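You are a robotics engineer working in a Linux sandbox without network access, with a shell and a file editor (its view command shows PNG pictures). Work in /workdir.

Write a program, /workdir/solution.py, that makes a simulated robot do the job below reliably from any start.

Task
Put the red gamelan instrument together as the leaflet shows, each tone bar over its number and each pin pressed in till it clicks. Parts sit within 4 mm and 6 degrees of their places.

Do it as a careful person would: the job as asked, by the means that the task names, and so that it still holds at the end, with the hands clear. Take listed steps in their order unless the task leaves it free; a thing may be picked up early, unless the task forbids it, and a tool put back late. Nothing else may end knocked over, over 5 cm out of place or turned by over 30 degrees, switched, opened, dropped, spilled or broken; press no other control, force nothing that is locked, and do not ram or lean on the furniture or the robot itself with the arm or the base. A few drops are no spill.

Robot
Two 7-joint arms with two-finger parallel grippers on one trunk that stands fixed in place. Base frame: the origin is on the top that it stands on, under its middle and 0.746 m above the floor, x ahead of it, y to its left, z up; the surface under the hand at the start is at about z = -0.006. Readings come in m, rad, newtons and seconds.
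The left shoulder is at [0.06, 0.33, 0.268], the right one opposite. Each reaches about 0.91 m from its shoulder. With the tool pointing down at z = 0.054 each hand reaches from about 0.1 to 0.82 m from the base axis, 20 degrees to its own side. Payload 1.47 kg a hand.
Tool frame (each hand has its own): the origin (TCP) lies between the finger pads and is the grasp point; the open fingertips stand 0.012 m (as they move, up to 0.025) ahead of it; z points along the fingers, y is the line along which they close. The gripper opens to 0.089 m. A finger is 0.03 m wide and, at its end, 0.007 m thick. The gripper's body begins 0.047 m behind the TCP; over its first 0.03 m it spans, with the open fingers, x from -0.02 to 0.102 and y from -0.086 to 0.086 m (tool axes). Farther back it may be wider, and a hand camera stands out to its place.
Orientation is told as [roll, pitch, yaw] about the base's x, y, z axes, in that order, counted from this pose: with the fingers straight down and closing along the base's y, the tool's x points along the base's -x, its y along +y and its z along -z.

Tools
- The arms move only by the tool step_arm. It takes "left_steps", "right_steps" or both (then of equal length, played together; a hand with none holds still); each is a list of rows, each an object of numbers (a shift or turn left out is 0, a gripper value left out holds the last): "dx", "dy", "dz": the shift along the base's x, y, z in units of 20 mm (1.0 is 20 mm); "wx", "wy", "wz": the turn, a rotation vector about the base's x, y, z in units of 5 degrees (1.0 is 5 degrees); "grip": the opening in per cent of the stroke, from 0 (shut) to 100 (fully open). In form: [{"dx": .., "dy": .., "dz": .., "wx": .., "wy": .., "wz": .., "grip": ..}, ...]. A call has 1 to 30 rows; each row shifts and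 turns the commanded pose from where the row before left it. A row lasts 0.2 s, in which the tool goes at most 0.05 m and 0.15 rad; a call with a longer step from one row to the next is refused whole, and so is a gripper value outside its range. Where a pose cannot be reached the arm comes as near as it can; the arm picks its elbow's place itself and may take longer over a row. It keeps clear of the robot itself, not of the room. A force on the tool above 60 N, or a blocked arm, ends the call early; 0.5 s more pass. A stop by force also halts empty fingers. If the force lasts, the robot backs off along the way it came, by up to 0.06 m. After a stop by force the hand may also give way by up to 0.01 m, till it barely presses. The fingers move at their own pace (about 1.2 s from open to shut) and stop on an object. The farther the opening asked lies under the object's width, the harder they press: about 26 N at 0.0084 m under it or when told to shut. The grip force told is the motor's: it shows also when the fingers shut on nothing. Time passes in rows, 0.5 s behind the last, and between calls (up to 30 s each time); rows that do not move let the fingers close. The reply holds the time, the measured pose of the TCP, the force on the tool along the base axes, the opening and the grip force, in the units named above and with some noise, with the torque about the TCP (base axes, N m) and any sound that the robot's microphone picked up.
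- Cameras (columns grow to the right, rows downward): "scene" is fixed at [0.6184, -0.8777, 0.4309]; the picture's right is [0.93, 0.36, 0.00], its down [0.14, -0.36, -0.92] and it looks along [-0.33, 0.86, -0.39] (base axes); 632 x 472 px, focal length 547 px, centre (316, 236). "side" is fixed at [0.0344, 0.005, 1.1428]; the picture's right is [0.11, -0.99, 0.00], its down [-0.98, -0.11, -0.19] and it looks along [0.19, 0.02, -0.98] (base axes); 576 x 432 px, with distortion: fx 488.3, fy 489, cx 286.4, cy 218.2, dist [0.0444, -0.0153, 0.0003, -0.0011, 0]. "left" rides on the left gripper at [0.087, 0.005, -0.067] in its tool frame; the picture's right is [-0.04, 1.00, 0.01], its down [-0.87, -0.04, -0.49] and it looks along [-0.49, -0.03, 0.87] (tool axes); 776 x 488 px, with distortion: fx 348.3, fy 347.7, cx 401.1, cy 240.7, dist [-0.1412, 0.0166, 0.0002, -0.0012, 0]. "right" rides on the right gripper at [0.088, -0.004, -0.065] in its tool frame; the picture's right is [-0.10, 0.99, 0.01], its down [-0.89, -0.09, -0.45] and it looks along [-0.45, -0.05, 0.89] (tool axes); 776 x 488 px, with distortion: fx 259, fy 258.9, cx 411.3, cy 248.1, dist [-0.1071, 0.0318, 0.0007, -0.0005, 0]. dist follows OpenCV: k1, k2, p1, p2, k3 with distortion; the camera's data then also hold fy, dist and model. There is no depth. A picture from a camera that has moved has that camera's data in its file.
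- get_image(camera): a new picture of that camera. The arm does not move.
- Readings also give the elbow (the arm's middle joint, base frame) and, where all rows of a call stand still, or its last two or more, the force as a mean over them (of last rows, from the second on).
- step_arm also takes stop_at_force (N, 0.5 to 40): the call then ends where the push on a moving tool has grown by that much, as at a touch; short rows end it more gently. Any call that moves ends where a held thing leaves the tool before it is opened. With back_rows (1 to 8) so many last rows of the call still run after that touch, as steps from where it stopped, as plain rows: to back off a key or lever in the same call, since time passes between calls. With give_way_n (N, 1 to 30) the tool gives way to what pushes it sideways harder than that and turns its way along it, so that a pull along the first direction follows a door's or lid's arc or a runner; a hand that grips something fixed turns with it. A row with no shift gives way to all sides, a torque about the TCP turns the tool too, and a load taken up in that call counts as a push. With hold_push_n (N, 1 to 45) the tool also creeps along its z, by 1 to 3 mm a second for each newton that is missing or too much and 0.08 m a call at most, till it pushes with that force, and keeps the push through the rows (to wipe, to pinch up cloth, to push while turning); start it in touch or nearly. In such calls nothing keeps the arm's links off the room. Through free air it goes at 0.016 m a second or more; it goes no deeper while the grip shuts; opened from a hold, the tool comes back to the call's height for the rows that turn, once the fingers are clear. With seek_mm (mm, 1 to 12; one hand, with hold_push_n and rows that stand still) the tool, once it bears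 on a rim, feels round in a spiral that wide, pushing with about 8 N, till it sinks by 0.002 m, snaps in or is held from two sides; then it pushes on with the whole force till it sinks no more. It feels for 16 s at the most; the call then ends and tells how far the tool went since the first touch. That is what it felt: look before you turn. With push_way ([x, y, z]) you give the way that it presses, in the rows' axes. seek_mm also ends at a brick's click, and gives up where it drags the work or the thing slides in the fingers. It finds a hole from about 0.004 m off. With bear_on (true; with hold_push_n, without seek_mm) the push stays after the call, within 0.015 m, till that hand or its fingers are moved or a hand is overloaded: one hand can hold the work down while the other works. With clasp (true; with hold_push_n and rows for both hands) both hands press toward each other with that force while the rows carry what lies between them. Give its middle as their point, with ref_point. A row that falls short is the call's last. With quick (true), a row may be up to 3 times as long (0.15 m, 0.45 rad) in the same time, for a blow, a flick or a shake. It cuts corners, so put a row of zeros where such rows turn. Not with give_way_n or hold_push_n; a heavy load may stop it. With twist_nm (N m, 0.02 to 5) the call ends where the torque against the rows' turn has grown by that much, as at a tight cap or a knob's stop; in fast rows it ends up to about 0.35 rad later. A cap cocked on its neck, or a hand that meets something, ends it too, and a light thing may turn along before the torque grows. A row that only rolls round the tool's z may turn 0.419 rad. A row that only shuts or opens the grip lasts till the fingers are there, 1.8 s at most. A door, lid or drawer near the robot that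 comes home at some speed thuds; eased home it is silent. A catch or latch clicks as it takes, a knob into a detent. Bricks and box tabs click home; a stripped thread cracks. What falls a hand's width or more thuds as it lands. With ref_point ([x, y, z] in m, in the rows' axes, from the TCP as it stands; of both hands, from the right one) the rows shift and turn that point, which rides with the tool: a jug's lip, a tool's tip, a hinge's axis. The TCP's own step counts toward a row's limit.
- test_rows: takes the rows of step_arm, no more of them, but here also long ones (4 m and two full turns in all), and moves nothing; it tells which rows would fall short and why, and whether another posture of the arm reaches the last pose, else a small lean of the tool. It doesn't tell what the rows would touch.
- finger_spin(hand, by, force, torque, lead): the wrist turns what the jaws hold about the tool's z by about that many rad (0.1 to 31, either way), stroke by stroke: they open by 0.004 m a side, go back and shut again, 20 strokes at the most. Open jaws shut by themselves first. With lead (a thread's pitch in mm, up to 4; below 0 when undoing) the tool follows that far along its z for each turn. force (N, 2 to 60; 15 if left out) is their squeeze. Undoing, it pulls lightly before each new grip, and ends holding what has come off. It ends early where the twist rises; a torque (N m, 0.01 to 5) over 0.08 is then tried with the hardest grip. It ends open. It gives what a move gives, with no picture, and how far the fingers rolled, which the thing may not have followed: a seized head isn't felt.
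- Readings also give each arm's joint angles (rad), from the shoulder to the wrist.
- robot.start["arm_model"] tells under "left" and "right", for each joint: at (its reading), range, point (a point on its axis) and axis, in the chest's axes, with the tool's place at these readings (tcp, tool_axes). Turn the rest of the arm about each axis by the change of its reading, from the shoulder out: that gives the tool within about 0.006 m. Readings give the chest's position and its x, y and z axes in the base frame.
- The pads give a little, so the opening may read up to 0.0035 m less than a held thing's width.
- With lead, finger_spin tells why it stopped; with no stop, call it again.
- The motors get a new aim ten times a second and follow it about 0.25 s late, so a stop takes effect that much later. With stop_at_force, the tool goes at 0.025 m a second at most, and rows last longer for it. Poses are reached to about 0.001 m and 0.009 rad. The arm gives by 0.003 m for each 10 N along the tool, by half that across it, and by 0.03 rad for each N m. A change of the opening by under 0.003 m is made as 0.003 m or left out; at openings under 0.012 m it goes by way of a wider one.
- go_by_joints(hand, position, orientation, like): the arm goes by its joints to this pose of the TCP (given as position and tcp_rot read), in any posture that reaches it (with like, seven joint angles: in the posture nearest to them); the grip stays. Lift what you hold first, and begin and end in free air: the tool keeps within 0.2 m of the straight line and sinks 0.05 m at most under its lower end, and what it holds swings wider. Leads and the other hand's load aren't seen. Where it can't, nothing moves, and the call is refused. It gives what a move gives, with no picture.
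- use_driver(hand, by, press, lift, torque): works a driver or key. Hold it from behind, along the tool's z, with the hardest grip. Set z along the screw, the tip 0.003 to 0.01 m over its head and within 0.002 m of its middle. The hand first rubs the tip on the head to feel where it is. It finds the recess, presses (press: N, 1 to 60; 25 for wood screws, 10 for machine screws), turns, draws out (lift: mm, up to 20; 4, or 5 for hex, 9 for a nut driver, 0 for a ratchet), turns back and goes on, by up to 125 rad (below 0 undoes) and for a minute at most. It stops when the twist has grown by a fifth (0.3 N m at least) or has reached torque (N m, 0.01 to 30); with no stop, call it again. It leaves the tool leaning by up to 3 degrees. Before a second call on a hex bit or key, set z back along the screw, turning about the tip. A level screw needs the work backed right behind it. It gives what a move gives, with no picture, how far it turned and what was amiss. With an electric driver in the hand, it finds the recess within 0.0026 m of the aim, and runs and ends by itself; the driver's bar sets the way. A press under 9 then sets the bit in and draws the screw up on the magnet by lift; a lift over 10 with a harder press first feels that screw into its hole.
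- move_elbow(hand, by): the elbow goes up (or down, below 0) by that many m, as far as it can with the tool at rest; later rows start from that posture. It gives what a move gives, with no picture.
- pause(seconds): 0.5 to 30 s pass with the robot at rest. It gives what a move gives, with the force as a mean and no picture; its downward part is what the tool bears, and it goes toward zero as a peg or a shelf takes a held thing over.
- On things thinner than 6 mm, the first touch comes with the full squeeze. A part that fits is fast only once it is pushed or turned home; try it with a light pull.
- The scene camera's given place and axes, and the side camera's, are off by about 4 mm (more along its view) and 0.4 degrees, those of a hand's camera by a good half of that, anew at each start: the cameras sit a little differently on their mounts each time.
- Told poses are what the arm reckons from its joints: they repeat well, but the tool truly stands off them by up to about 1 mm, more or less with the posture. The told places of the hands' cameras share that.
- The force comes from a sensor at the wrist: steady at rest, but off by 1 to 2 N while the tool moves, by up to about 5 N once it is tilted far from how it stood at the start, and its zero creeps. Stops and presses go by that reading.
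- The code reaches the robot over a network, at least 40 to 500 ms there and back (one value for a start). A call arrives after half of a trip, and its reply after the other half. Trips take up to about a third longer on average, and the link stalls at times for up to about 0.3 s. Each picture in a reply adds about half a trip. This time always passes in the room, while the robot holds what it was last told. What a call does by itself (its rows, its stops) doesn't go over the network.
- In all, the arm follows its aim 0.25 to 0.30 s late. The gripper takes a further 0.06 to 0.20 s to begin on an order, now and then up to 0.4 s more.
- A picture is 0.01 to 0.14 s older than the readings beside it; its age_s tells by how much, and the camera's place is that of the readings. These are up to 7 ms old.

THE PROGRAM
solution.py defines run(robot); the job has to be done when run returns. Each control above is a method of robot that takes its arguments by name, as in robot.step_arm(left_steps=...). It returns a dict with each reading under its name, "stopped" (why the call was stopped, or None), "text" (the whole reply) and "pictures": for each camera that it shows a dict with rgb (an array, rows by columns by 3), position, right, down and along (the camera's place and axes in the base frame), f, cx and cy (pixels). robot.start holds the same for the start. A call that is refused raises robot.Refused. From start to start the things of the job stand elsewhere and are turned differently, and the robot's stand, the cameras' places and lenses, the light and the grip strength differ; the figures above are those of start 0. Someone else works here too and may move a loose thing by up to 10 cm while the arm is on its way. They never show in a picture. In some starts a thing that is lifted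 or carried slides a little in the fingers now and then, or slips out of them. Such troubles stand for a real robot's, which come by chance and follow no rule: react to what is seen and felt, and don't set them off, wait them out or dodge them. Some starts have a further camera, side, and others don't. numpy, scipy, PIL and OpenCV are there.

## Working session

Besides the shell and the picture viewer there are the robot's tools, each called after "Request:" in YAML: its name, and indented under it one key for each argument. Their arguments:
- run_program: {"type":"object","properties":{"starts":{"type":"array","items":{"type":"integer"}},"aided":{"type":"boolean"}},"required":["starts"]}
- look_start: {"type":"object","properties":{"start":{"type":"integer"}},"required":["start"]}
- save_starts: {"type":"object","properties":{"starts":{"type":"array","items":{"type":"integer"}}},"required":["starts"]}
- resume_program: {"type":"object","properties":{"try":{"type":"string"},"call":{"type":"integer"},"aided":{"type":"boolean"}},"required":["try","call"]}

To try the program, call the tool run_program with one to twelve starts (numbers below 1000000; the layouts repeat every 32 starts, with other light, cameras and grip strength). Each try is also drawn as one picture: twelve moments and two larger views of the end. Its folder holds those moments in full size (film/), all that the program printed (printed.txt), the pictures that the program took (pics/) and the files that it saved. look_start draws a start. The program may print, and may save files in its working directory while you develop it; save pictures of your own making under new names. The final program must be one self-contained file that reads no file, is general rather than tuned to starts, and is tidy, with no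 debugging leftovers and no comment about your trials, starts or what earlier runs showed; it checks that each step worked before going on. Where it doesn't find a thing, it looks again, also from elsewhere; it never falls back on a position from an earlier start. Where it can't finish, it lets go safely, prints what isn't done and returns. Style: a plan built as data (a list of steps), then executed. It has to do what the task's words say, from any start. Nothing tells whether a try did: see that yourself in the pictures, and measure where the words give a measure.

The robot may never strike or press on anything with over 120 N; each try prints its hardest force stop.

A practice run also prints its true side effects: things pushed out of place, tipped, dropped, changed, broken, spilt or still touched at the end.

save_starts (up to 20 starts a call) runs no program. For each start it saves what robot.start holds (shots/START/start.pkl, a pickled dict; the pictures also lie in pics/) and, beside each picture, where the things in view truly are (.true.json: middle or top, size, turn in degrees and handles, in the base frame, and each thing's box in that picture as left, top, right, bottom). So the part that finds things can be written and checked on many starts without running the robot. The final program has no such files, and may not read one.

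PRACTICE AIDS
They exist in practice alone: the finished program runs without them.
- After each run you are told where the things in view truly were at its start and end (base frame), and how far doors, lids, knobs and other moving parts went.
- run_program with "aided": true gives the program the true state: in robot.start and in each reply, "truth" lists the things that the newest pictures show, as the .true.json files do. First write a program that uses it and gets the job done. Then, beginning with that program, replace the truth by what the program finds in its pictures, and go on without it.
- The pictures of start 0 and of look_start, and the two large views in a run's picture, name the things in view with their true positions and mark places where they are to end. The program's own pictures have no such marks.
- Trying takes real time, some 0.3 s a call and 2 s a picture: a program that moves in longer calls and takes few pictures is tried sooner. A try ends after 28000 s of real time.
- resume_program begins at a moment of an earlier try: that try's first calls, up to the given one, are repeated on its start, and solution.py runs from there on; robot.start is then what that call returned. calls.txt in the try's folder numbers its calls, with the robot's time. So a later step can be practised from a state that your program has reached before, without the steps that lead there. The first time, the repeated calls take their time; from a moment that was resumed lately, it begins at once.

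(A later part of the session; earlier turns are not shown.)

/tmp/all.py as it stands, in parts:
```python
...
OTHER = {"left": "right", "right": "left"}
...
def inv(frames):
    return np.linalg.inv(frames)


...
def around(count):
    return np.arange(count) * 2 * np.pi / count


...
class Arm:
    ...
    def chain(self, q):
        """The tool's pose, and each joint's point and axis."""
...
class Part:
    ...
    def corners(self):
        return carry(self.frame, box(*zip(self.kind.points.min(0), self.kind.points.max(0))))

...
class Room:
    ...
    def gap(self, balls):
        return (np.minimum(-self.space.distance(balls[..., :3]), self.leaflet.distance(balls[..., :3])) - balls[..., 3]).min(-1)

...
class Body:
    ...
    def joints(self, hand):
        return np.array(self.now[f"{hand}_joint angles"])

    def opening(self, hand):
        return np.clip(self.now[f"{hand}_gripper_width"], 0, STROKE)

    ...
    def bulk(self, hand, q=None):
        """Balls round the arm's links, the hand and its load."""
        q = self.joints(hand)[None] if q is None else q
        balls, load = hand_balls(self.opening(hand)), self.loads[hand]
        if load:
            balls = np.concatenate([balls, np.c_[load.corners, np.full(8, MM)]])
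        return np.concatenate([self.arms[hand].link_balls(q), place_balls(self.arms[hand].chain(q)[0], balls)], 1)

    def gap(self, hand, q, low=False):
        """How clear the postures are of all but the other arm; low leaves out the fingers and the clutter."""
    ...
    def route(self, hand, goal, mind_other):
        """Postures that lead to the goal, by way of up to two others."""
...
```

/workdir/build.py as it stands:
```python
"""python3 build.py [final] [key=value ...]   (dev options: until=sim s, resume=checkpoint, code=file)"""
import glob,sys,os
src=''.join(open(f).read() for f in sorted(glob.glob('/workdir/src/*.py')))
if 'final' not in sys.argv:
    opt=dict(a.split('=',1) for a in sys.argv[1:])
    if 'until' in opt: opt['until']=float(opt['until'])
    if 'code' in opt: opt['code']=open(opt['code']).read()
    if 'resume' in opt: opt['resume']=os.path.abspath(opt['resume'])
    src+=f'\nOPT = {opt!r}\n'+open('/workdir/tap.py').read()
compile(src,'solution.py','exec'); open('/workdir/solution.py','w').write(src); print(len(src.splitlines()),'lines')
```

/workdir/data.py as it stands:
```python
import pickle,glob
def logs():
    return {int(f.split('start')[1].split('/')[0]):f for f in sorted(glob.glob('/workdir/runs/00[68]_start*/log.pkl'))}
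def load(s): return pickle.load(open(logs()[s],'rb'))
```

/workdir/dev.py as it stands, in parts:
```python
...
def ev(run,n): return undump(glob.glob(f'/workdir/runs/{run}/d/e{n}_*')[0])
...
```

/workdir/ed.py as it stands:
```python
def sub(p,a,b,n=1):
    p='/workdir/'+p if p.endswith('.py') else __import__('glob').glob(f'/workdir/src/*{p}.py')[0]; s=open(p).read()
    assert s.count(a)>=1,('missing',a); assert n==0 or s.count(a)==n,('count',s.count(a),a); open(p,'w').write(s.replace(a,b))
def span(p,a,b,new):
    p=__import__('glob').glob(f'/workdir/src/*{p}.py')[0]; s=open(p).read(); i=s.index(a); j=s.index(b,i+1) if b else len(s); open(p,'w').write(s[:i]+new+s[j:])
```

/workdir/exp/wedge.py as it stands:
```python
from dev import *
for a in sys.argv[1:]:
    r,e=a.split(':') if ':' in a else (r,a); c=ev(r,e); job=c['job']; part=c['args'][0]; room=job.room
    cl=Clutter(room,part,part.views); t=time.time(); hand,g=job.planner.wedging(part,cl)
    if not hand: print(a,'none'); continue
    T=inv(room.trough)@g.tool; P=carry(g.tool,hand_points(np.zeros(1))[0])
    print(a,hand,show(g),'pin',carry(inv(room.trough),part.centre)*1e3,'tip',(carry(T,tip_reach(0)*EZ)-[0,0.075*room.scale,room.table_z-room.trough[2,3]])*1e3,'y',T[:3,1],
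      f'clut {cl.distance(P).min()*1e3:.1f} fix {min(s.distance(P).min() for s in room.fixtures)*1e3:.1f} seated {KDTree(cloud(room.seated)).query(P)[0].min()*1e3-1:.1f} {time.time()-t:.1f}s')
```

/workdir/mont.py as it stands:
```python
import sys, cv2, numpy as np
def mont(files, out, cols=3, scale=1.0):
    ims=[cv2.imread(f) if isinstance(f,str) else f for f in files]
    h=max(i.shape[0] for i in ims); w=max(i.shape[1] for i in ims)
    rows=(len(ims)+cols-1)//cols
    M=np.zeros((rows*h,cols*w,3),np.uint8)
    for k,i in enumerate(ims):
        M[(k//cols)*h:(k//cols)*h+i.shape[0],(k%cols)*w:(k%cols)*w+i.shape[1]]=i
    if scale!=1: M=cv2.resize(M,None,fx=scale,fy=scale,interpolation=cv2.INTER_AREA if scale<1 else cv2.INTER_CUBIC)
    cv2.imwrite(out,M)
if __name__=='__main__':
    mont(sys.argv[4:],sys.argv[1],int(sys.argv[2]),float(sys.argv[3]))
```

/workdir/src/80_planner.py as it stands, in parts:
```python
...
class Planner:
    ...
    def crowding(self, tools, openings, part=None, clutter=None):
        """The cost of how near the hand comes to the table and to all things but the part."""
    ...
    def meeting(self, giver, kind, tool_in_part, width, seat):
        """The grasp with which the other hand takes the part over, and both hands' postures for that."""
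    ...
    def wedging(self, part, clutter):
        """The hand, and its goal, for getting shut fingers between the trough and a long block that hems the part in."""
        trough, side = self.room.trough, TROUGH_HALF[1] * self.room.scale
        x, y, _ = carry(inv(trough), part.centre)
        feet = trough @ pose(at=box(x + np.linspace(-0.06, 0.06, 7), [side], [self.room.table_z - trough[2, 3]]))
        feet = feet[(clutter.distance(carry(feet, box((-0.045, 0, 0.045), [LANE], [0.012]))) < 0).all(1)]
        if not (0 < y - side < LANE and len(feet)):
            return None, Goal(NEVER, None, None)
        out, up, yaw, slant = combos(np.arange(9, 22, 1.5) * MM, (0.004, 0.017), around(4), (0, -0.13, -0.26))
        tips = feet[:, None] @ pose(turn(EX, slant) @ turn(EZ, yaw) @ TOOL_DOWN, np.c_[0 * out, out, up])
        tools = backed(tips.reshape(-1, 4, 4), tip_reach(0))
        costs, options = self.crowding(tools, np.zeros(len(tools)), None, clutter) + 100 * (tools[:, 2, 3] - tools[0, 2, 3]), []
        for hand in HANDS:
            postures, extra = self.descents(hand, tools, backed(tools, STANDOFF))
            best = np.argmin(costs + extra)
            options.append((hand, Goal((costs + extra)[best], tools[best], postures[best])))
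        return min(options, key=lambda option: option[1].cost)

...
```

View /workdir/v/a.png

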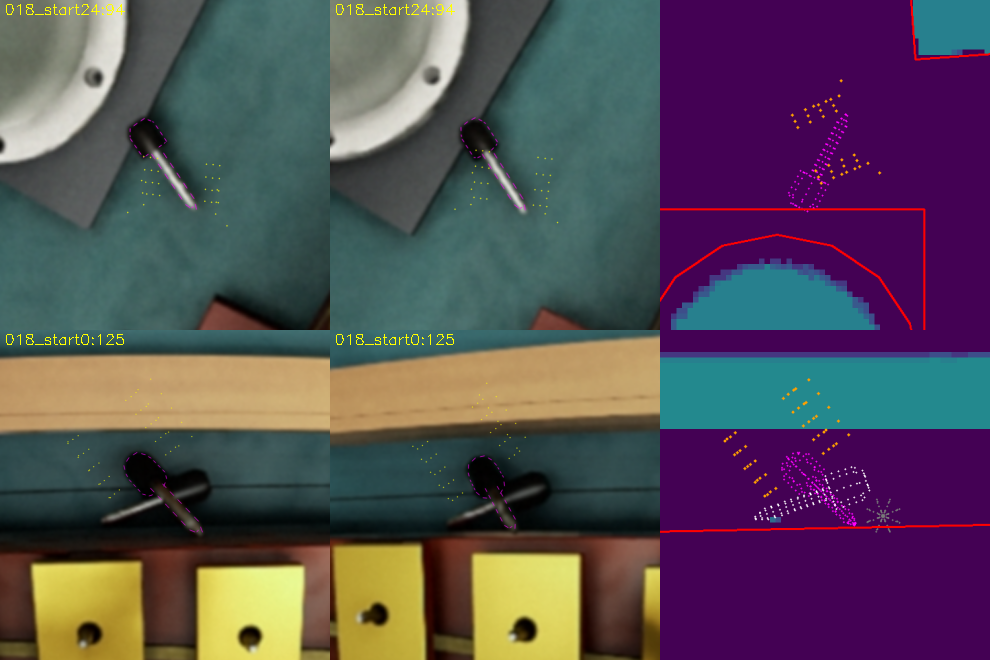

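```bash
cd /workdir && cat > /tmp/e.py <<'E'
from ed import *
sub('planner','around(4), (0, -0.13, -0.26))','around(4), (0.04, -0.13, -0.26))')
sub('planner','''        costs, options = self.crowding(tools, np.zeros(len(tools)), None, clutter) + 100 * (tools[:, 2, 3] - tools[0, 2, 3]), []
''','''        toppling = np.tile(100 * up - 25 * slant, len(feet))
        costs, options = self.crowding(tools, np.zeros(len(tools)), None, clutter) + toppling, []
''')
E
PYTHONPATH=. python3 /tmp/e.py; ./py exp/wedge.py 020_start5:92 93 94 022_start17:122 133 018_start12:118 018_start0:125 126; python3 build.py until=2300; df -h /workdir | tail -1
```

```text
020_start5:92 left Goal(0.6 lean 2) pin [ -5.433 105.375 -47.154] tip [34.567 21.     4.   ] y [ 1. -0. -0.] clut 6.9 fix 3.5 seated 6.1 1.9s
93 left Goal(3.4 lean 2) pin [-55.207 103.367 -47.154] tip [ 4.793 16.5   17.   ] y [0.    0.999 0.04 ] clut 15.1 fix 1.0 seated 1.0 1.3s
94 left Goal(5.9 lean 2) pin [-105.639  104.675  -47.154] tip [-45.639  13.5    17.   ] y [0.    0.999 0.04 ] clut 12.5 fix 0.3 seated 0.9 0.5s
022_start17:122 left Goal(0.9 lean 2) pin [-50.256 100.748 -47.661] tip [-30.256  21.      4.   ] y [-1.  0.  0.] clut 3.3 fix 3.3 seated 4.6 1.1s
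133 left Goal(1.0 lean 2) pin [-50.558 101.139 -47.661] tip [-10.558  21.      4.   ] y [-1.  0.  0.] clut 2.9 fix 3.3 seated 4.2 1.1s
018_start12:118 right Goal(0.5 lean 2) pin [ 25.625 102.303 -44.682] tip [65.625 21.     4.   ] y [-1.  0.  0.] clut 7.2 fix 3.5 seated 7.3 0.5s
018_start0:125 left Goal(1.2 lean 2) pin [-29.975  95.888 -39.523] tip [10.025 19.5    4.   ] y [ 1. -0. -0.] clut 9.2 fix 1.8 seated 1.9 1.6s
126 right Goal(0.8 lean 2) pin [-34.641  93.035 -50.565] tip [25.359 21.     4.   ] y [-1.  0.  0.] clut 7.0 fix 3.3 seated 2.9 0.5s
2090 lines
/dev/vda        252G   12G   70G  15% /
```

```bash
cd /workdir && sed -i 's/combos(np.arange(9, 22, 1.5) \* MM, (0.004, 0.017)/combos(np.arange(9, 26, 1.5) * MM, (0.004, 0.017)/' src/80_planner.py; ./py exp/wedge.py 020_start5:92 93 94 018_start0:125; python3 build.py until=2300
```

```text
020_start5:92 left Goal(0.3 lean 2) pin [ -5.433 105.375 -47.154] tip [34.567 24.     4.   ] y [ 1. -0. -0.] clut 4.1 fix 6.3 seated 6.2 2.3s
93 left Goal(3.4 lean 2) pin [-55.207 103.367 -47.154] tip [ 4.793 16.5   17.   ] y [0.    0.999 0.04 ] clut 15.1 fix 1.0 seated 1.0 1.6s
94 left Goal(5.9 lean 2) pin [-105.639  104.675  -47.154] tip [-45.639  13.5    17.   ] y [0.    0.999 0.04 ] clut 12.5 fix 0.3 seated 0.9 0.6s
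018_start0:125 left Goal(1.1 lean 2) pin [-29.975  95.888 -39.523] tip [30.025 25.5    4.   ] y [ 1. -0. -0.] clut 2.8 fix 7.6 seated 3.1 1.4s
2090 lines
```

Request:
run_program:
  starts: [32,37,49,56]
  aided: true

```text
start 32: the program ran to its end; ended at 1673 s after 864 calls; force stops 0; side effects: none; picture: runs/023_start32/film.png
truly, at the start (base frame, m): saron trough middle [0.297, 0.015, 0.035], turned -89.0 degrees; tone bar middle [0.277, -0.403, 0.019], turned 180.0 degrees; tone bar middle [0.152, 0.414, 0.017], turned 179.0 degrees; tone bar middle [0.334, -0.412, 0.019], turned 1.0 degrees; tone bar middle [0.304, 0.417, 0.017], turned 0.0 degrees; tone bar middle [0.233, 0.411, 0.017], turned -12.0 degrees; tone bar middle [0.375, 0.445, 0.017], turned -3.0 degrees; tone bar middle [0.21, -0.392, 0.019], turned 176.0 degrees; end scroll middle [0.513, 0.315, 0.015], turned -85.0 degrees; end scroll middle [0.474, -0.193, 0.051], turned 112.0 degrees; wooden mallet middle [0.437, -0.363, 0.024], turned -108.0 degrees; bar pin middle [0.625, 0.349, 0.002], turned 98.0 degrees; bar pin middle [0.168, 0.026, 0.002], turned -80.0 degrees; bar pin middle [0.498, 0.432, 0.002], turned 137.0 degrees; bar pin middle [0.501, -0.057, 0.002], turned -115.0 degrees; bar pin middle [0.538, -0.329, 0.002], turned -22.0 degrees
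truly, at the end (base frame, m): saron trough middle [0.297, 0.015, 0.035], turned -89.0 degrees; tone bar middle [0.319, 0.201, 0.061], turned -89.0 degrees; tone bar middle [0.322, 0.138, 0.061], turned -89.0 degrees; tone bar middle [0.324, 0.078, 0.061], turned -89.0 degrees; tone bar middle [0.324, 0.014, 0.061], turned -89.0 degrees; tone bar middle [0.326, -0.047, 0.061], turned -89.0 degrees; tone bar middle [0.327, -0.107, 0.061], turned -89.0 degrees; tone bar middle [0.327, -0.169, 0.061], turned -89.0 degrees; end scroll middle [0.329, -0.234, 0.08], turned -89.0 degrees; end scroll middle [0.319, 0.265, 0.08], turned 91.0 degrees; wooden mallet middle [0.208, 0.021, 0.031], turned -89.0 degrees; bar pin middle [0.268, 0.137, 0.058], turned -146.0 degrees; bar pin middle [0.283, -0.047, 0.057], turned 67.0 degrees; bar pin middle [0.273, 0.076, 0.057], turned -89.0 degrees; bar pin middle [0.278, 0.014, 0.057], turned -91.0 degrees; bar pin middle [0.292, -0.169, 0.057], turned -164.0 degrees
Trying to lay tone bar 2 over its number: the tone bar 2 has turned in the fingers
Trying to lay tone bar 2 over its number: the tone bar 2 slipped
Trying to lay tone bar 5 over its number: the tone bar 5 slipped
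The instrument is complete.
real 2030 cpu 193 sim 1673 calls 864 MB 495

start 37: the program ran to its end; ended at 1383 s after 683 calls; force stops 0; side effects: none; picture: runs/023_start37/film.png
truly, at the start (base frame, m): saron trough middle [0.306, 0.183, 0.037], turned -96.0 degrees; tone bar middle [0.155, -0.166, 0.023], turned 152.0 degrees; tone bar middle [0.374, 0.555, 0.023], turned -174.0 degrees; tone bar middle [0.244, -0.207, 0.023], turned -14.0 degrees; tone bar middle [0.223, 0.553, 0.023], turned -177.0 degrees; tone bar middle [0.305, 0.542, 0.023], turned -11.0 degrees; tone bar middle [0.111, -0.131, 0.023], turned 150.0 degrees; tone bar middle [0.442, 0.549, 0.023], turned -174.0 degrees; end scroll middle [0.588, 0.495, 0.018], turned 179.0 degrees; end scroll middle [0.149, 0.078, 0.018], turned -163.0 degrees; wooden mallet middle [0.351, -0.203, 0.027], turned -75.0 degrees; bar pin middle [0.439, 0.225, 0.006], turned 165.0 degrees; bar pin middle [0.511, 0.026, 0.006], turned -61.0 degrees; bar pin middle [0.543, 0.274, 0.006], turned -86.0 degrees; bar pin middle [0.464, 0.018, 0.006], turned 7.0 degrees; bar pin middle [0.446, 0.276, 0.006], turned 59.0 degrees
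truly, at the end (base frame, m): saron trough middle [0.306, 0.183, 0.037], turned -96.0 degrees; tone bar middle [0.348, 0.351, 0.06], turned -96.0 degrees; tone bar middle [0.343, 0.294, 0.06], turned -96.0 degrees; tone bar middle [0.337, 0.239, 0.06], turned -96.0 degrees; tone bar middle [0.332, 0.18, 0.06], turned -96.0 degrees; tone bar middle [0.327, 0.123, 0.06], turned -95.0 degrees; tone bar middle [0.32, 0.066, 0.06], turned -95.0 degrees; tone bar middle [0.315, 0.01, 0.06], turned -95.0 degrees; end scroll middle [0.309, -0.05, 0.078], turned -96.0 degrees; end scroll middle [0.354, 0.411, 0.078], turned 84.0 degrees; wooden mallet middle [0.226, 0.198, 0.033], turned -96.0 degrees; bar pin middle [0.282, 0.013, 0.057], turned -125.0 degrees; bar pin middle [0.292, 0.299, 0.058], turned 91.0 degrees; bar pin middle [0.288, 0.185, 0.057], turned -86.0 degrees; bar pin middle [0.29, 0.242, 0.058], turned 85.0 degrees; bar pin middle [0.286, 0.128, 0.057], turned -85.0 degrees
The instrument is complete.
real 1705 cpu 177 sim 1383 calls 683 MB 448

start 49: the program ran to its end; ended at 1347 s after 720 calls; force stops 0; side effects: none; picture: runs/023_start49/film.png
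truly, at the start (base frame, m): saron trough middle [0.316, -0.177, 0.029], turned -84.0 degrees; tone bar middle [0.225, 0.182, 0.014], turned -156.0 degrees; tone bar middle [0.36, 0.248, 0.014], turned -156.0 degrees; tone bar middle [0.343, -0.579, 0.015], turned 161.0 degrees; tone bar middle [0.282, 0.216, 0.014], turned 34.0 degrees; tone bar middle [0.422, 0.286, 0.014], turned 9.0 degrees; tone bar middle [0.412, -0.594, 0.015], turned -14.0 degrees; tone bar middle [0.265, -0.549, 0.015], turned 5.0 degrees; end scroll middle [0.573, 0.13, 0.01], turned 165.0 degrees; end scroll middle [0.172, -0.286, 0.01], turned -168.0 degrees; wooden mallet middle [0.499, -0.506, 0.019], turned -79.0 degrees; bar pin middle [0.533, -0.114, -0.002], turned 91.0 degrees; bar pin middle [0.475, -0.09, 0.021], turned -84.0 degrees; bar pin middle [0.437, -0.116, -0.002], turned 152.0 degrees; bar pin middle [0.535, -0.149, -0.002], turned 144.0 degrees; bar pin middle [0.42, -0.44, -0.002], turned 17.0 degrees
truly, at the end (base frame, m): saron trough middle [0.316, -0.177, 0.029], turned -84.0 degrees; tone bar middle [0.325, -0.002, 0.053], turned -85.0 degrees; tone bar middle [0.329, -0.061, 0.053], turned -84.0 degrees; tone bar middle [0.336, -0.116, 0.053], turned -84.0 degrees; tone bar middle [0.341, -0.175, 0.053], turned -85.0 degrees; tone bar middle [0.346, -0.234, 0.053], turned -84.0 degrees; tone bar middle [0.352, -0.29, 0.053], turned -84.0 degrees; tone bar middle [0.357, -0.347, 0.053], turned -84.0 degrees; end scroll middle [0.364, -0.407, 0.071], turned -84.0 degrees; end scroll middle [0.318, 0.058, 0.071], turned 96.0 degrees; wooden mallet middle [0.233, -0.177, 0.025], turned -84.0 degrees; bar pin middle [0.271, -0.008, 0.05], turned 84.0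 degrees; bar pin middle [0.307, -0.236, 0.05], turned 131.0 degrees; bar pin middle [0.316, -0.293, 0.051], turned 121.0 degrees; bar pin middle [0.28, -0.065, 0.05], turned 102.0 degrees; bar pin middle [0.325, -0.35, 0.05], turned 16.0 degrees
Trying to fit the right scroll: the scroll slipped
Trying to fit the right scroll: the right hand did not get hold of the scroll
Trying to fit the right scroll: the left arm was stopped: stopped (left hand): the arm was blocked; the commanded pose is now the measured one
The instrument is complete.
real 1712 cpu 187 sim 1347 calls 720 MB 465

start 56: the program ran to its end; ended at 1433 s after 724 calls; force stops 0; side effects: none; picture: runs/023_start56/film.png
truly, at the start (base frame, m): saron trough middle [0.307, 0.194, 0.031], turned -86.0 degrees; tone bar middle [0.271, -0.132, 0.019], turned 166.0 degrees; tone bar middle [0.349, 0.588, 0.019], turned -13.0 degrees; tone bar middle [0.193, 0.604, 0.019], turned -179.0 degrees; tone bar middle [0.28, 0.575, 0.019], turned -4.0 degrees; tone bar middle [0.417, 0.555, 0.019], turned 161.0 degrees; tone bar middle [0.324, -0.175, 0.019], turned -15.0 degrees; tone bar middle [0.202, -0.109, 0.019], turned 145.0 degrees; end scroll middle [0.503, 0.593, 0.013], turned 17.0 degrees; end scroll middle [0.594, -0.126, 0.013], turned -113.0 degrees; wooden mallet middle [0.469, -0.149, 0.022], turned -104.0 degrees; bar pin middle [0.507, 0.146, 0.001], turned 0.0 degrees; bar pin middle [0.539, 0.164, 0.001], turned 7.0 degrees; bar pin middle [0.159, 0.31, 0.002], turned -26.0 degrees; bar pin middle [0.636, -0.009, 0.002], turned 178.0 degrees; bar pin middle [0.523, 0.204, 0.001], turned 67.0 degrees
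truly, at the end (base frame, m): saron trough middle [0.307, 0.194, 0.031], turned -86.0 degrees; tone bar middle [0.32, 0.359, 0.054], turned -86.0 degrees; tone bar middle [0.323, 0.304, 0.054], turned -86.0 degrees; tone bar middle [0.327, 0.25, 0.054], turned -86.0 degrees; tone bar middle [0.332, 0.196, 0.054], turned -86.0 degrees; tone bar middle [0.336, 0.141, 0.054], turned -86.0 degrees; tone bar middle [0.339, 0.087, 0.054], turned -86.0 degrees; tone bar middle [0.342, 0.033, 0.054], turned -86.0 degrees; end scroll middle [0.346, -0.025, 0.07], turned -86.0 degrees; end scroll middle [0.315, 0.416, 0.07], turned 94.0 degrees; wooden mallet middle [0.229, 0.197, 0.027], turned -86.0 degrees; bar pin middle [0.311, 0.031, 0.051], turned -98.0 degrees; bar pin middle [0.29, 0.193, 0.051], turned 108.0 degrees; bar pin middle [0.297, 0.139, 0.051], turned -90.0 degrees; bar pin middle [0.268, 0.355, 0.051], turned -92.0 degrees; bar pin middle [0.283, 0.247, 0.051], turned 81.0 degrees
The instrument is complete.
real 1766 cpu 165 sim 1433 calls 724 MB 461
```

```bash
cd /workdir && cat lg evl; grep -n '!!\|make_room\|REFUSED\|thud' runs/023_start*/log.txt | cut -c6-200
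```

```text
#!/bin/bash
# lg run from to : log lines by call number
awk -v a=$2 -v b=$3 '{n=substr($1,2)+0; if(n>=a&&n<=b) print}' runs/$1/log.txt | sed "s/{'stopped': .stopped in row \([0-9]*\) ([a-z]* hand): the force on the tool changed.*tool got./STOP\1/; s/   \. / /; s/\[ */[/g; s/  */ /g; s/stop_at_f/sf/" | cut -c1-${4:-170}
#!/bin/bash
# evl run from to [width]: events only
awk -v a=$2 -v b=$3 '{n=substr($1,2)+0; if(n>=a&&n<=b) print}' runs/$1/log.txt | grep -v '   \. [lr] ' | grep -v 'trough_drift  ->\|>> pick_up' | sed "s/\[ */[/g; s/  */ /g; s/tone bar/b/g; s/\([0-9]\{2,\}\)\.[0-9]*\([] ]\)/\1\2/g; s/ ([0-9.]*s)//" | cut -c1-${4:-150}
023_start32/log.txt:78:[85 176s] !! measure_load e17 the tone bar 2 has turned in the fingers
023_start32/log.txt:79:[85 176s] !! insert e16 the tone bar 2 has turned in the fingers
023_start32/log.txt:80:[85 176s] !! carry_out e12 the tone bar 2 has turned in the fingers
023_start32/log.txt:103:[104 210s] REFUSED go_by_joints {'hand': 'left', 'position': [0.09101085238522733, -0.12239452835050633, 0.2023796233525422], 'like': [1.6498655900888413, 0.12305533049191
023_start32/log.txt:123:[124 245s] !! pick_up e23 the tone bar 2 slipped
023_start32/log.txt:124:[124 245s] !! carry_out e19 the tone bar 2 slipped
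023_start32/log.txt:137:[134 259s] REFUSED go_by_joints {'hand': 'left', 'position': [0.0964529202474369, -0.12178041268291226, 0.20481821528886998], 'like': [1.6286720130557921, 0.11208185961827
023_start32/log.txt:247:[229 439s] !! pick_up e49 the tone bar 5 slipped
023_start32/log.txt:248:[229 439s] !! carry_out e46 the tone bar 5 slipped
023_start32/log.txt:664:[603 1152s] make_room e113 <pin [414.2  48.9   1.4] 0.64> -> True (1.5s)
023_start32/log.txt:877:[802 1556s] REFUSED go_by_joints {'hand': 'left', 'position': [0.2905678474432611, 0.12222708401958587, 0.17616772516174037], 'like': [0.6593209770713061, -0.9412153822834
023_start37/log.txt:473:[428 885s] make_room e83 <pin [447.2 276.8   5. ] 0.90> -> True (0.5s)
023_start49/log.txt:489:[442 828s] make_room e89 <pin [ 436.7 -115.1   -2. ] 0.62> -> True (1.0s)
023_start49/log.txt:653:[591 1102s] !! pick_up e111 the scroll slipped
023_start49/log.txt:654:[591 1102s] !! carry_out e108 the scroll slipped
023_start49/log.txt:677:[612 1145s] !! hand_over e116 the right hand did not get hold of the scroll
023_start49/log.txt:678:[612 1145s] !! carry_out e112 the right hand did not get hold of the scroll
023_start49/log.txt:709:[640 1201s] !! hand_over e122 the left arm was stopped: stopped (left hand): the arm was blocked; the commanded pose is now the measured one
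023_start49/log.txt:710:[640 1201s] !! carry_out e118 the left arm was stopped: stopped (left hand): the arm was blocked; the commanded pose is now the measured one
023_start56/log.txt:361:[327 670s] REFUSED go_by_joints {'hand': 'right', 'position': [0.3821344268304959, 0.06830373654415298, 0.17265023383330363], 'like': [0.8458225463731269, -0.0129834649058
023_start56/log.txt:462:[417 852s] REFUSED go_by_joints {'hand': 'right', 'position': [0.18573679559321143, 0.27154006388307483, 0.16960650037698005], 'like': [1.2973010945197578, 0.3093399778611
```

View /workdir/runs/023_start32/film.png

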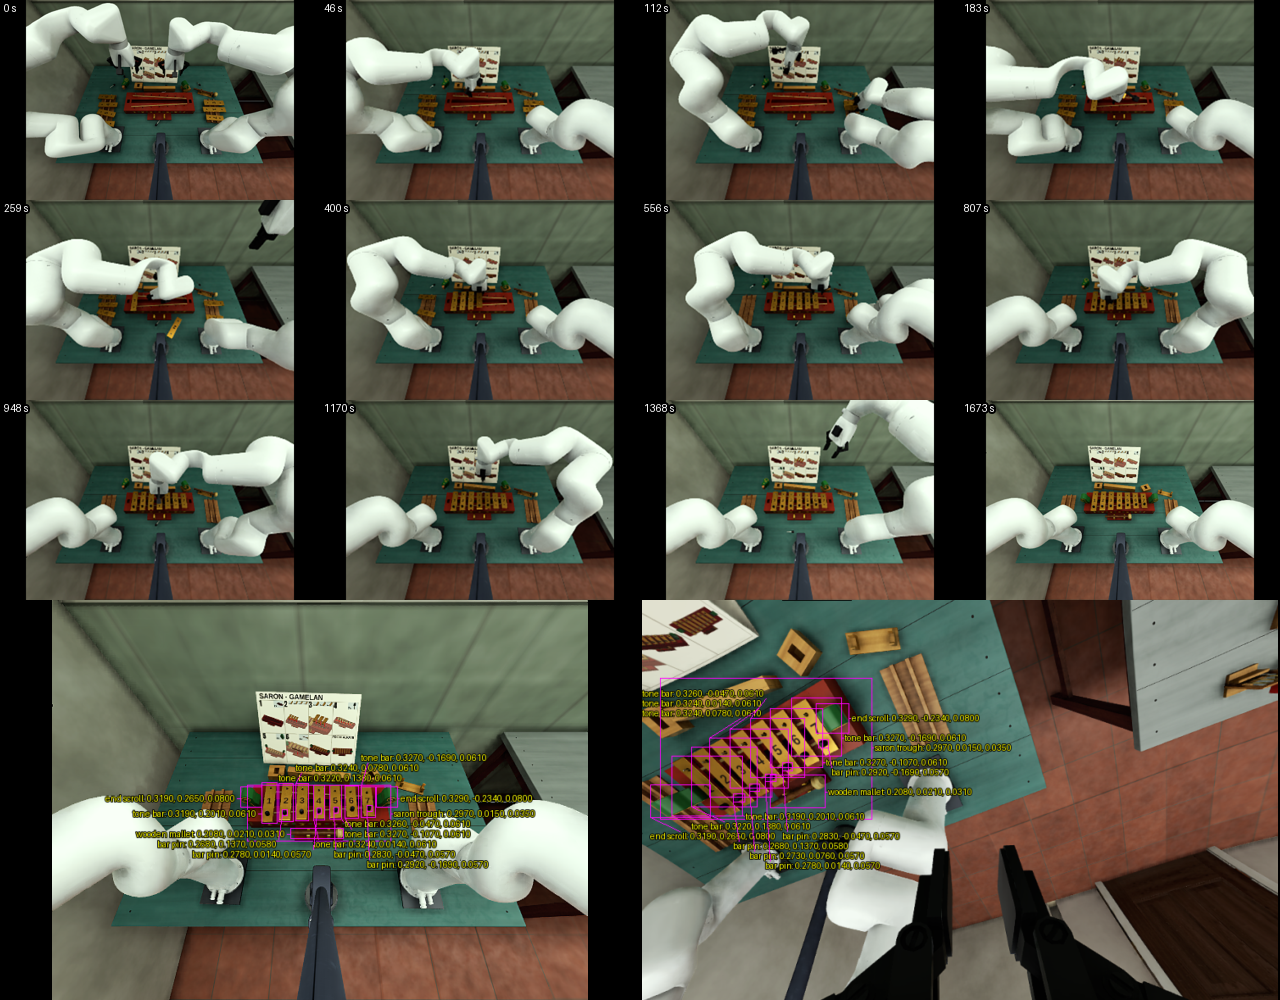

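```bash
cd /workdir && ./lg 023_start49 586 592 150; echo ...; ./lg 023_start49 601 613 150; echo ...; ./lg 023_start49 630 642 170; echo; ./lg 023_start32 76 90 150; grep -h REFUSED runs/023_start*/log.txt | sed 's/.*} //' | cut -c1-250
```

```text
[586 1091s] l st [0 0 0] p [578.1 99.8 174.1] F [0. 0.8 -0.8] w 29.6
[587 1095s] l st [0.1 -0.8 -96.9] sf=6.0 p [577.8 99.5 77.6] F [-0.1 0.8 -1. ] w 29.6
[589 1098s] l st [-3.4 -17.2 -47.4] sf=4.0 p [574.1 81.3 30.6] F [-0.3 0.9 -1.2] w 29.6
[590 1100s] l st [0 0 0] p [574.2 81.3 30.7] F [0. 0.3 -1.1] w 17.9
[591 1102s] l st [0. 0. 30.] sf=40 p [574.6 81.7 60.4] F [-0.1 0.7 -1.3] w 0.0 stopped: stopped in row 6 (left hand): the held thing left the tool; th
[591 1102s] !! pick_up e111 the scroll slipped
[591 1102s] !! carry_out e108 the scroll slipped
[592 1104s] l st [0. 0. 113.1] p [574.9 81.4 173.4] F [-0.2 0.7 -1. ] w 0.0
[592 1104s] >> carry_out e112 fit the right scroll
...
[601 1122s] l st [0.4 1. -96.6] sf=6.0 p [574.3 95.2 77.1] F [-0.1 0.6 -1.1] w 22.6
[603 1126s] l st [-4.2 -16. -46.9] sf=4.0 p [570.8 79.9 31.2] F [-0.1 1. -1.3] w 22.6
[604 1128s] l st [0 0 0] p [570.8 79.9 30.1] F [0. 0.6 -0.9] w 17.9
[605 1130s] l st [0. 0. 30.] sf=40 p [570.2 80. 60.9] F [-0.2 0.8 -1.9] w 17.9
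[606 1131s] l st [0. 0. 119.2] p [570.1 80. 179.3] F [-0.1 0.4 -2.3] w 17.9
[606 1131s] >> hand_over e116 left
[607 1136s] l go p [311.2 -75.8 182.7] F [-0.1 0.7 -1.5] w 17.9
[608 1137s] r st [0 0 0] p [215.3 -485.6 560. ] F [0.5 -0.2 0. ] w 51.9
[609 1140s] r go p [267.7 -186.6 244.7] F [-0.1 0.1 0.1] w 51.9
[610 1141s] r st [2.5 15.1 -12.4] p [270.4 -172.2 232.7] F [0.4 -0.2 0. ] w 51.9
[611 1142s] r st [2.6 23.9 -19.3] sf=4.0 p [270.9 -168.6 228.7] F [0.2 -1.3 -0.6] w 52.3 TOUCH
[612 1145s] r st [-4.6 -38.3 31.8] sf=20 p [266.3 -206.4 261.5] F [0.3 0.1 -0.1] w 51.9
[612 1145s] !! hand_over e116 the right hand did not get hold of the scroll
[612 1145s] !! carry_out e112 the right hand did not get hold of the scroll
[613 1145s] l st [0 0 0] p [311.5 -73.5 180.8] F [0. 0.6 -1.7] w 17.9
[613 1145s] >> set_down e117 left
...
[630 1179s] r st [0 0 0] p [140.6 76.8 173.4] F [0.7 0. 0. ] w 29.3
[631 1184s] r st [-0.4 -0. -99.8] sf=6.0 p [140. 76.8 73.5] F [0.6 0. 0.1] w 29.3
[633 1187s] r st [0.2 -0. -49.9] sf=4.0 p [140.1 76.8 23.4] F [0.6 -0.2 -0.1] w 29.3
[634 1188s] r st [0 0 0] p [140.1 76.7 23.3] F [0.5 0.1 0. ] w 17.9
[635 1190s] r st [0. 0. 30.] sf=40 p [140.4 76.7 53.5] F [0.6 -0.2 -0.9] w 17.9
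[636 1192s] r st [0. 0. 120.2] p [140.2 76.4 173.9] F [0.5 -0.2 -0.7] w 17.9
[636 1192s] >> hand_over e122 right
[637 1194s] r go p [258.4 9.5 203.3] F [0.3 -0.1 -0.7] w 17.9
[638 1196s] r go p [320.4 -110.9 169.2] F [0.3 -0.3 -1.1] w 17.9
[639 1197s] l st [0 0 0] p [251.1 440.6 560.1] F [-0.2 0.4 0.2] w 51.9
[640 1201s] l go p [374.9 271.4 634.6] F [-0.8 0. 0.5] w 51.9 stopped: stopped (left hand): the arm was blocked; the commanded pose is now the measured one hardest press 
[640 1201s] !! hand_over e122 the left arm was stopped: stopped (left hand): the arm was blocked; the commanded pose is now the measured one
[640 1201s] !! carry_out e118 the left arm was stopped: stopped (left hand): the arm was blocked; the commanded pose is now the measured one
[641 1202s] r st [0 0 0] p [320.4 -110.5 169.2] F [0.2 -0.2 -1. ] w 17.9 hardest press of base, trunk or arm so far: 50 N
[641 1202s] >> set_down e123 right
[642 1204s] r st [0. 0. 11.9] p [319.6 -110.5 181.5] F [0.4 -0.3 -0.9] w 17.9 hardest press of base, trunk or arm so far: 50 N

[76 159s] l st [0 0 0] p [152.1 415.8 39.3] F [0.5 -1. 1.2] w 40.0
[77 161s] l st [0. 0. 30.] sf=40 p [152.7 415.8 68.9] F [0.8 -1.2 -8.8] w 40.0
[78 163s] l st [0. 0. 116.7] p [151.6 415.4 186.3] F [0.1 -1.1 -5.9] w 40.4
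[78 163s] >> insert e16 left lay tone bar 2 over its number
[79 165s] r go p [461.5 -234.2 431.3] F [-0.4 -0.3 0.2] w 50.0
[80 167s] r go p [216.1 -485.5 560.2] F [0. -0.3 0. ] w 50.0
[81 168s] l go p [188.2 424.7 201.8] F [0. -1. -6.2] w 40.4
[82 172s] l go p [314.3 51.4 329.5] F [-0.3 -1.4 -7.1] w 40.4
[83 174s] l go p [320. 138.2 186.1] F [-0.7 -1.1 -7. ] w 40.4
[84 176s] l st [-0.7 0.1 -64.2] sf=6.0 p [318.4 138.1 163.2] F [-0.6 -0.9 -6.9] w 40.4 TOUCH
[85 176s] HELD tone bar 2 [3.6 -0. 2.9] tilt 46
[85 176s] !! measure_load e17 the tone bar 2 has turned in the fingers
[85 176s] !! insert e16 the tone bar 2 has turned in the fingers
[85 176s] !! carry_out e12 the tone bar 2 has turned in the fingers
[86 177s] l st [0 0 0] p [318.5 138. 163.3] F [-0.5 -1. -7.3] w 40.4
[86 177s] >> set_down e18 left
[87 180s] l st [0. 0. 22.3] p [318.4 138. 184.9] F [-0.6 -1.1 -7.3] w 40.4
[88 181s] r go p [216.5 -485.5 560.2] F [-0.2 -0.2 0.1] w 50.0
[89 183s] l go p [255.3 13.8 254.2] F [-0.6 -0.8 -7.1] w 40.4
[90 185s] l go p [140.1 -100.4 185.9] F [0.3 -1.2 -7.2] w 40.4
it found no way there; nothing moved
it found no way there; nothing moved
it found no way there; nothing moved
it found no way there; nothing moved
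it found no way there; nothing moved
```

```bash
cd /workdir && ./evl 023_start32 60 135 170 | grep -v 'take_stock\|REFUSED'; ./lg 023_start32 121 125; ./lg 023_start32 226 230; ./evl 023_start32 215 230 | grep choose; grep -A22 '^640 ' runs/023_start49/texts.txt | cut -c1-200; sed -n '638,641p' runs/023_start49/calls.txt | cut -c1-400
```

```text
[63 134s] trough_drift -> [-0.4 0.8 -0. 0. 0. 0.1]
[63 134s] seen_near -> [-0.7 -0.5 0. -0. -0. 0. ]
[63 134s] sits e11 lay b 1 over its number -> True
[63 134s] >> carry_out e12 lay b 2 over its number
[69 141s] choose e14 <b 2 [151 413 16] 0.95> -> Way(6.5 left use 0 c 4.0 w 40 o 52)
[78 163s] >> insert e16 left lay b 2 over its number
[85 176s] . HELD b 2 [3.6 -0. 2.9] tilt 46
[85 176s] !! measure_load e17 the b 2 has turned in the fingers
[85 176s] !! insert e16 the b 2 has turned in the fingers
[85 176s] !! carry_out e12 the b 2 has turned in the fingers
[86 177s] >> set_down e18 left
[95 200s] >> carry_out e19 lay b 2 over its number
[102 207s] trough_drift 0 -> [0.3 -0.1 -0. 0. 0. -0. ]
[102 207s] follow_trough -> [0. 0. 0. 0. 0. -0.]
[102 207s] trough_drift -> [0.3 -0.1 -0. 0. 0. -0. ]
[102 207s] seen_near -> None
[102 207s] sits e20 lay b 2 over its number -> False
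[114 221s] choose e22 <b 2 [138 -100 -2.3] 0.95> -> Way(0.8 right use 0 c 0.0 w 40 o 52)
[124 245s] !! pick_up e23 the b 2 slipped
[124 245s] !! carry_out e19 the b 2 slipped
[125 246s] >> carry_out e24 lay b 2 over its number
[132 256s] trough_drift 0 -> [0.2 -0.1 0. 0. 0. -0. ]
[132 256s] follow_trough -> [0. 0. 0. 0. 0. -0.]
[132 256s] trough_drift -> [0.2 -0.1 0. 0. 0. -0. ]
[132 256s] seen_near -> None
[132 256s] sits e25 lay b 2 over its number -> False
[121 240s] r st [0. -0.1 -51.2] sf=4.0 p [139.2 -100. 16.5] F [-0.3 -0.1 0.2] w 53.2
[122 242s] r st [0 0 0] p [139.5 -99.3 18.3] F [-1.3 -0.3 5.2] w 40.0
[123 244s] r st [0. 0. 30.] sf=40 p [139. -100.5 46.8] F [0. -0.4 -6.4] w 40.0
[124 245s] r st [0. 0. 138.8] p [139.1 -99.5 144.2] F [-0.2 -0.1 -0.1] w 0.0 stopped: stopped in row 4 (right hand): the held thing left the tool; the commanded pose is n
[124 245s] !! pick_up e23 the tone bar 2 slipped
[124 245s] !! carry_out e19 the tone bar 2 slipped
[125 246s] r st [0. 0. 41.4] p [139. -99.7 185.5] F [-0.1 -0.3 0.2] w 0.0
[125 246s] >> carry_out e24 lay tone bar 2 over its number
[227 435s] l st [0.4 0.1 -49.7] sf=4.0 p [241.7 456.8 34.9] F [-0.5 -1. -0.2] w 52.8
[228 437s] l st [0 0 0] p [242.2 457.2 36.3] F [0. -1.4 2.7] w 40.4
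[229 439s] l st [0. 0. 30.] sf=40 p [241.9 456.8 64.8] F [-0.5 -0.9 -0.3] w 30.0 stopped: stopped in row 6 (left hand): the held thing left the tool; the commanded pose i
[229 439s] !! pick_up e49 the tone bar 5 slipped
[229 439s] !! carry_out e46 the tone bar 5 slipped
[230 440s] l st [0 0 0] p [242.1 457. 64.8] F [-0.5 -0.7 -0.3] w 0.0
[221 419s] choose e48 <b 5 [232 411 16] 0.94> -> Way(2.0 left use 0 c 1.3 w 40 o 52)
640 time: 1200.9
left_position: [0.3749, 0.2714, 0.6346]
left_tcp_rot: [-0.688, 0.433, 1.97]
left_contact_force: [-0.8, 0.0, 0.5]
left_moment: [0.02, -0.02, 0.01]
left_gripper_width: 0.0519
left_gripper_force: 0.0
left_joint angles: [0.997, -0.81, -0.201, 1.772, -0.644, 1.504, -0.386]
left_elbow: [-0.0268, 0.484, 0.507]
right_position: [0.3205, -0.1106, 0.1692]
right_tcp_rot: [-0.579, -0.77, 2.967]
right_contact_force: [0.2, -0.2, -1.1]
right_moment: [0.05, -0.02, 0.01]
right_gripper_width: 0.0179
right_gripper_force: 27.9
right_joint angles: [0.225, -0.058, -0.035, 2.452, 0.824, 1.365, 0.162]
right_elbow: [0.0951, -0.3239, 0.564]
the left forearm leant on something, up to 52 N
chest position: [-0.0, 0.0002, 0.2679]
chest axes: [[1.0, 0.0, 0.0], [0.0, 1.0, 0.0], [0.0, 0.0, 1.0]]
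hardest press of base, trunk or arm so far: 50 N
stops so far: 1
stopped (left hand): the arm was blocked; the commanded pose is now the measured one
638 1195.9 s go_by_joints
639 1197.3 s step_arm
640 1200.9 s go_by_joints
641 1201.8 s step_arm
```

```bash
cd /workdir && cat > exp/ho.py <<'E'
from dev import *
c=ev('023_start49',122); job=c['job']; body=job.body; giver,seat=c['args']; load=body.loads[giver]; taker=OTHER[giver]
cost,grasp,P=job.planner.meeting(giver,load.kind,inv(load.frame),body.opening(giver),seat)
for h,g in ((giver,P[giver][1]),(taker,P[taker][0])):
    R=body.route(h,g,h==taker); print(h,body.joints(h))
    for q in R: print('  ',q,body.arms[h].chain(q[None])[0][0][:3,3])
    body.now[h+'_joint angles']=R[-1]
q=np.array([[0.997, -0.81, -0.201, 1.772, -0.644, 1.504, -0.386]]); B=body.bulk('left',q)[0]; print(B[:14]); print(job.room.gap(B[None]), job.room.space.corners[::2], job.room.table[:3,3])
E
./py exp/ho.py; ls runs/023_start49/film
```

```text
right [ 1.285 -0.117  0.087  2.335  0.023  0.922  0.031]
   [ 0.808 -0.114  0.043  2.249  0.385  1.194 -0.013] [0.258 0.01  0.203]
   [ 0.19  -0.059  0.     2.453  0.824  1.367  0.162] [ 0.32  -0.111  0.17 ]
left [-0.51  -0.501 -0.007  1.473 -0.002  2.173 -0.4  ]
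   [ 0.402 -0.789 -0.004  1.872 -0.082  1.151 -0.842] [0.377 0.215 0.649]
   [ 1.151 -0.5    0.     2.707 -0.13   0.287 -1.268] [ 0.238 -0.069  0.258]
[[ 0.11   0.363  0.268  0.06 ]
 [ 0.092  0.401  0.308  0.055]
 [ 0.039  0.418  0.349  0.075]
 [-0.011  0.441  0.393  0.055]
 [-0.046  0.467  0.436  0.055]
 [-0.027  0.484  0.507  0.06 ]
 [-0.072  0.445  0.516  0.055]
 [-0.029  0.45   0.622  0.065]
 [ 0.049  0.431  0.661  0.05 ]
 [ 0.089  0.368  0.698  0.06 ]
 [ 0.158  0.328  0.762  0.055]
 [ 0.138  0.291  0.745  0.05 ]
 [ 0.205  0.284  0.803  0.055]
 [ 0.373  0.26   0.614  0.019]]
[-0.023] [[-0.646 -1.227 -1.009]
 [-0.81   0.445 -1.009]
 [ 0.867 -1.078 -1.009]
 [ 0.702  0.594 -1.009]] [ 0.356 -0.174 -0.009]
00_0s.png
01_31s.png
02_101s.png
03_148s.png
04_213s.png
05_296s.png
06_464s.png
07_640s.png
08_841s.png
09_985s.png
10_1158s.png
11_1347s.png
```

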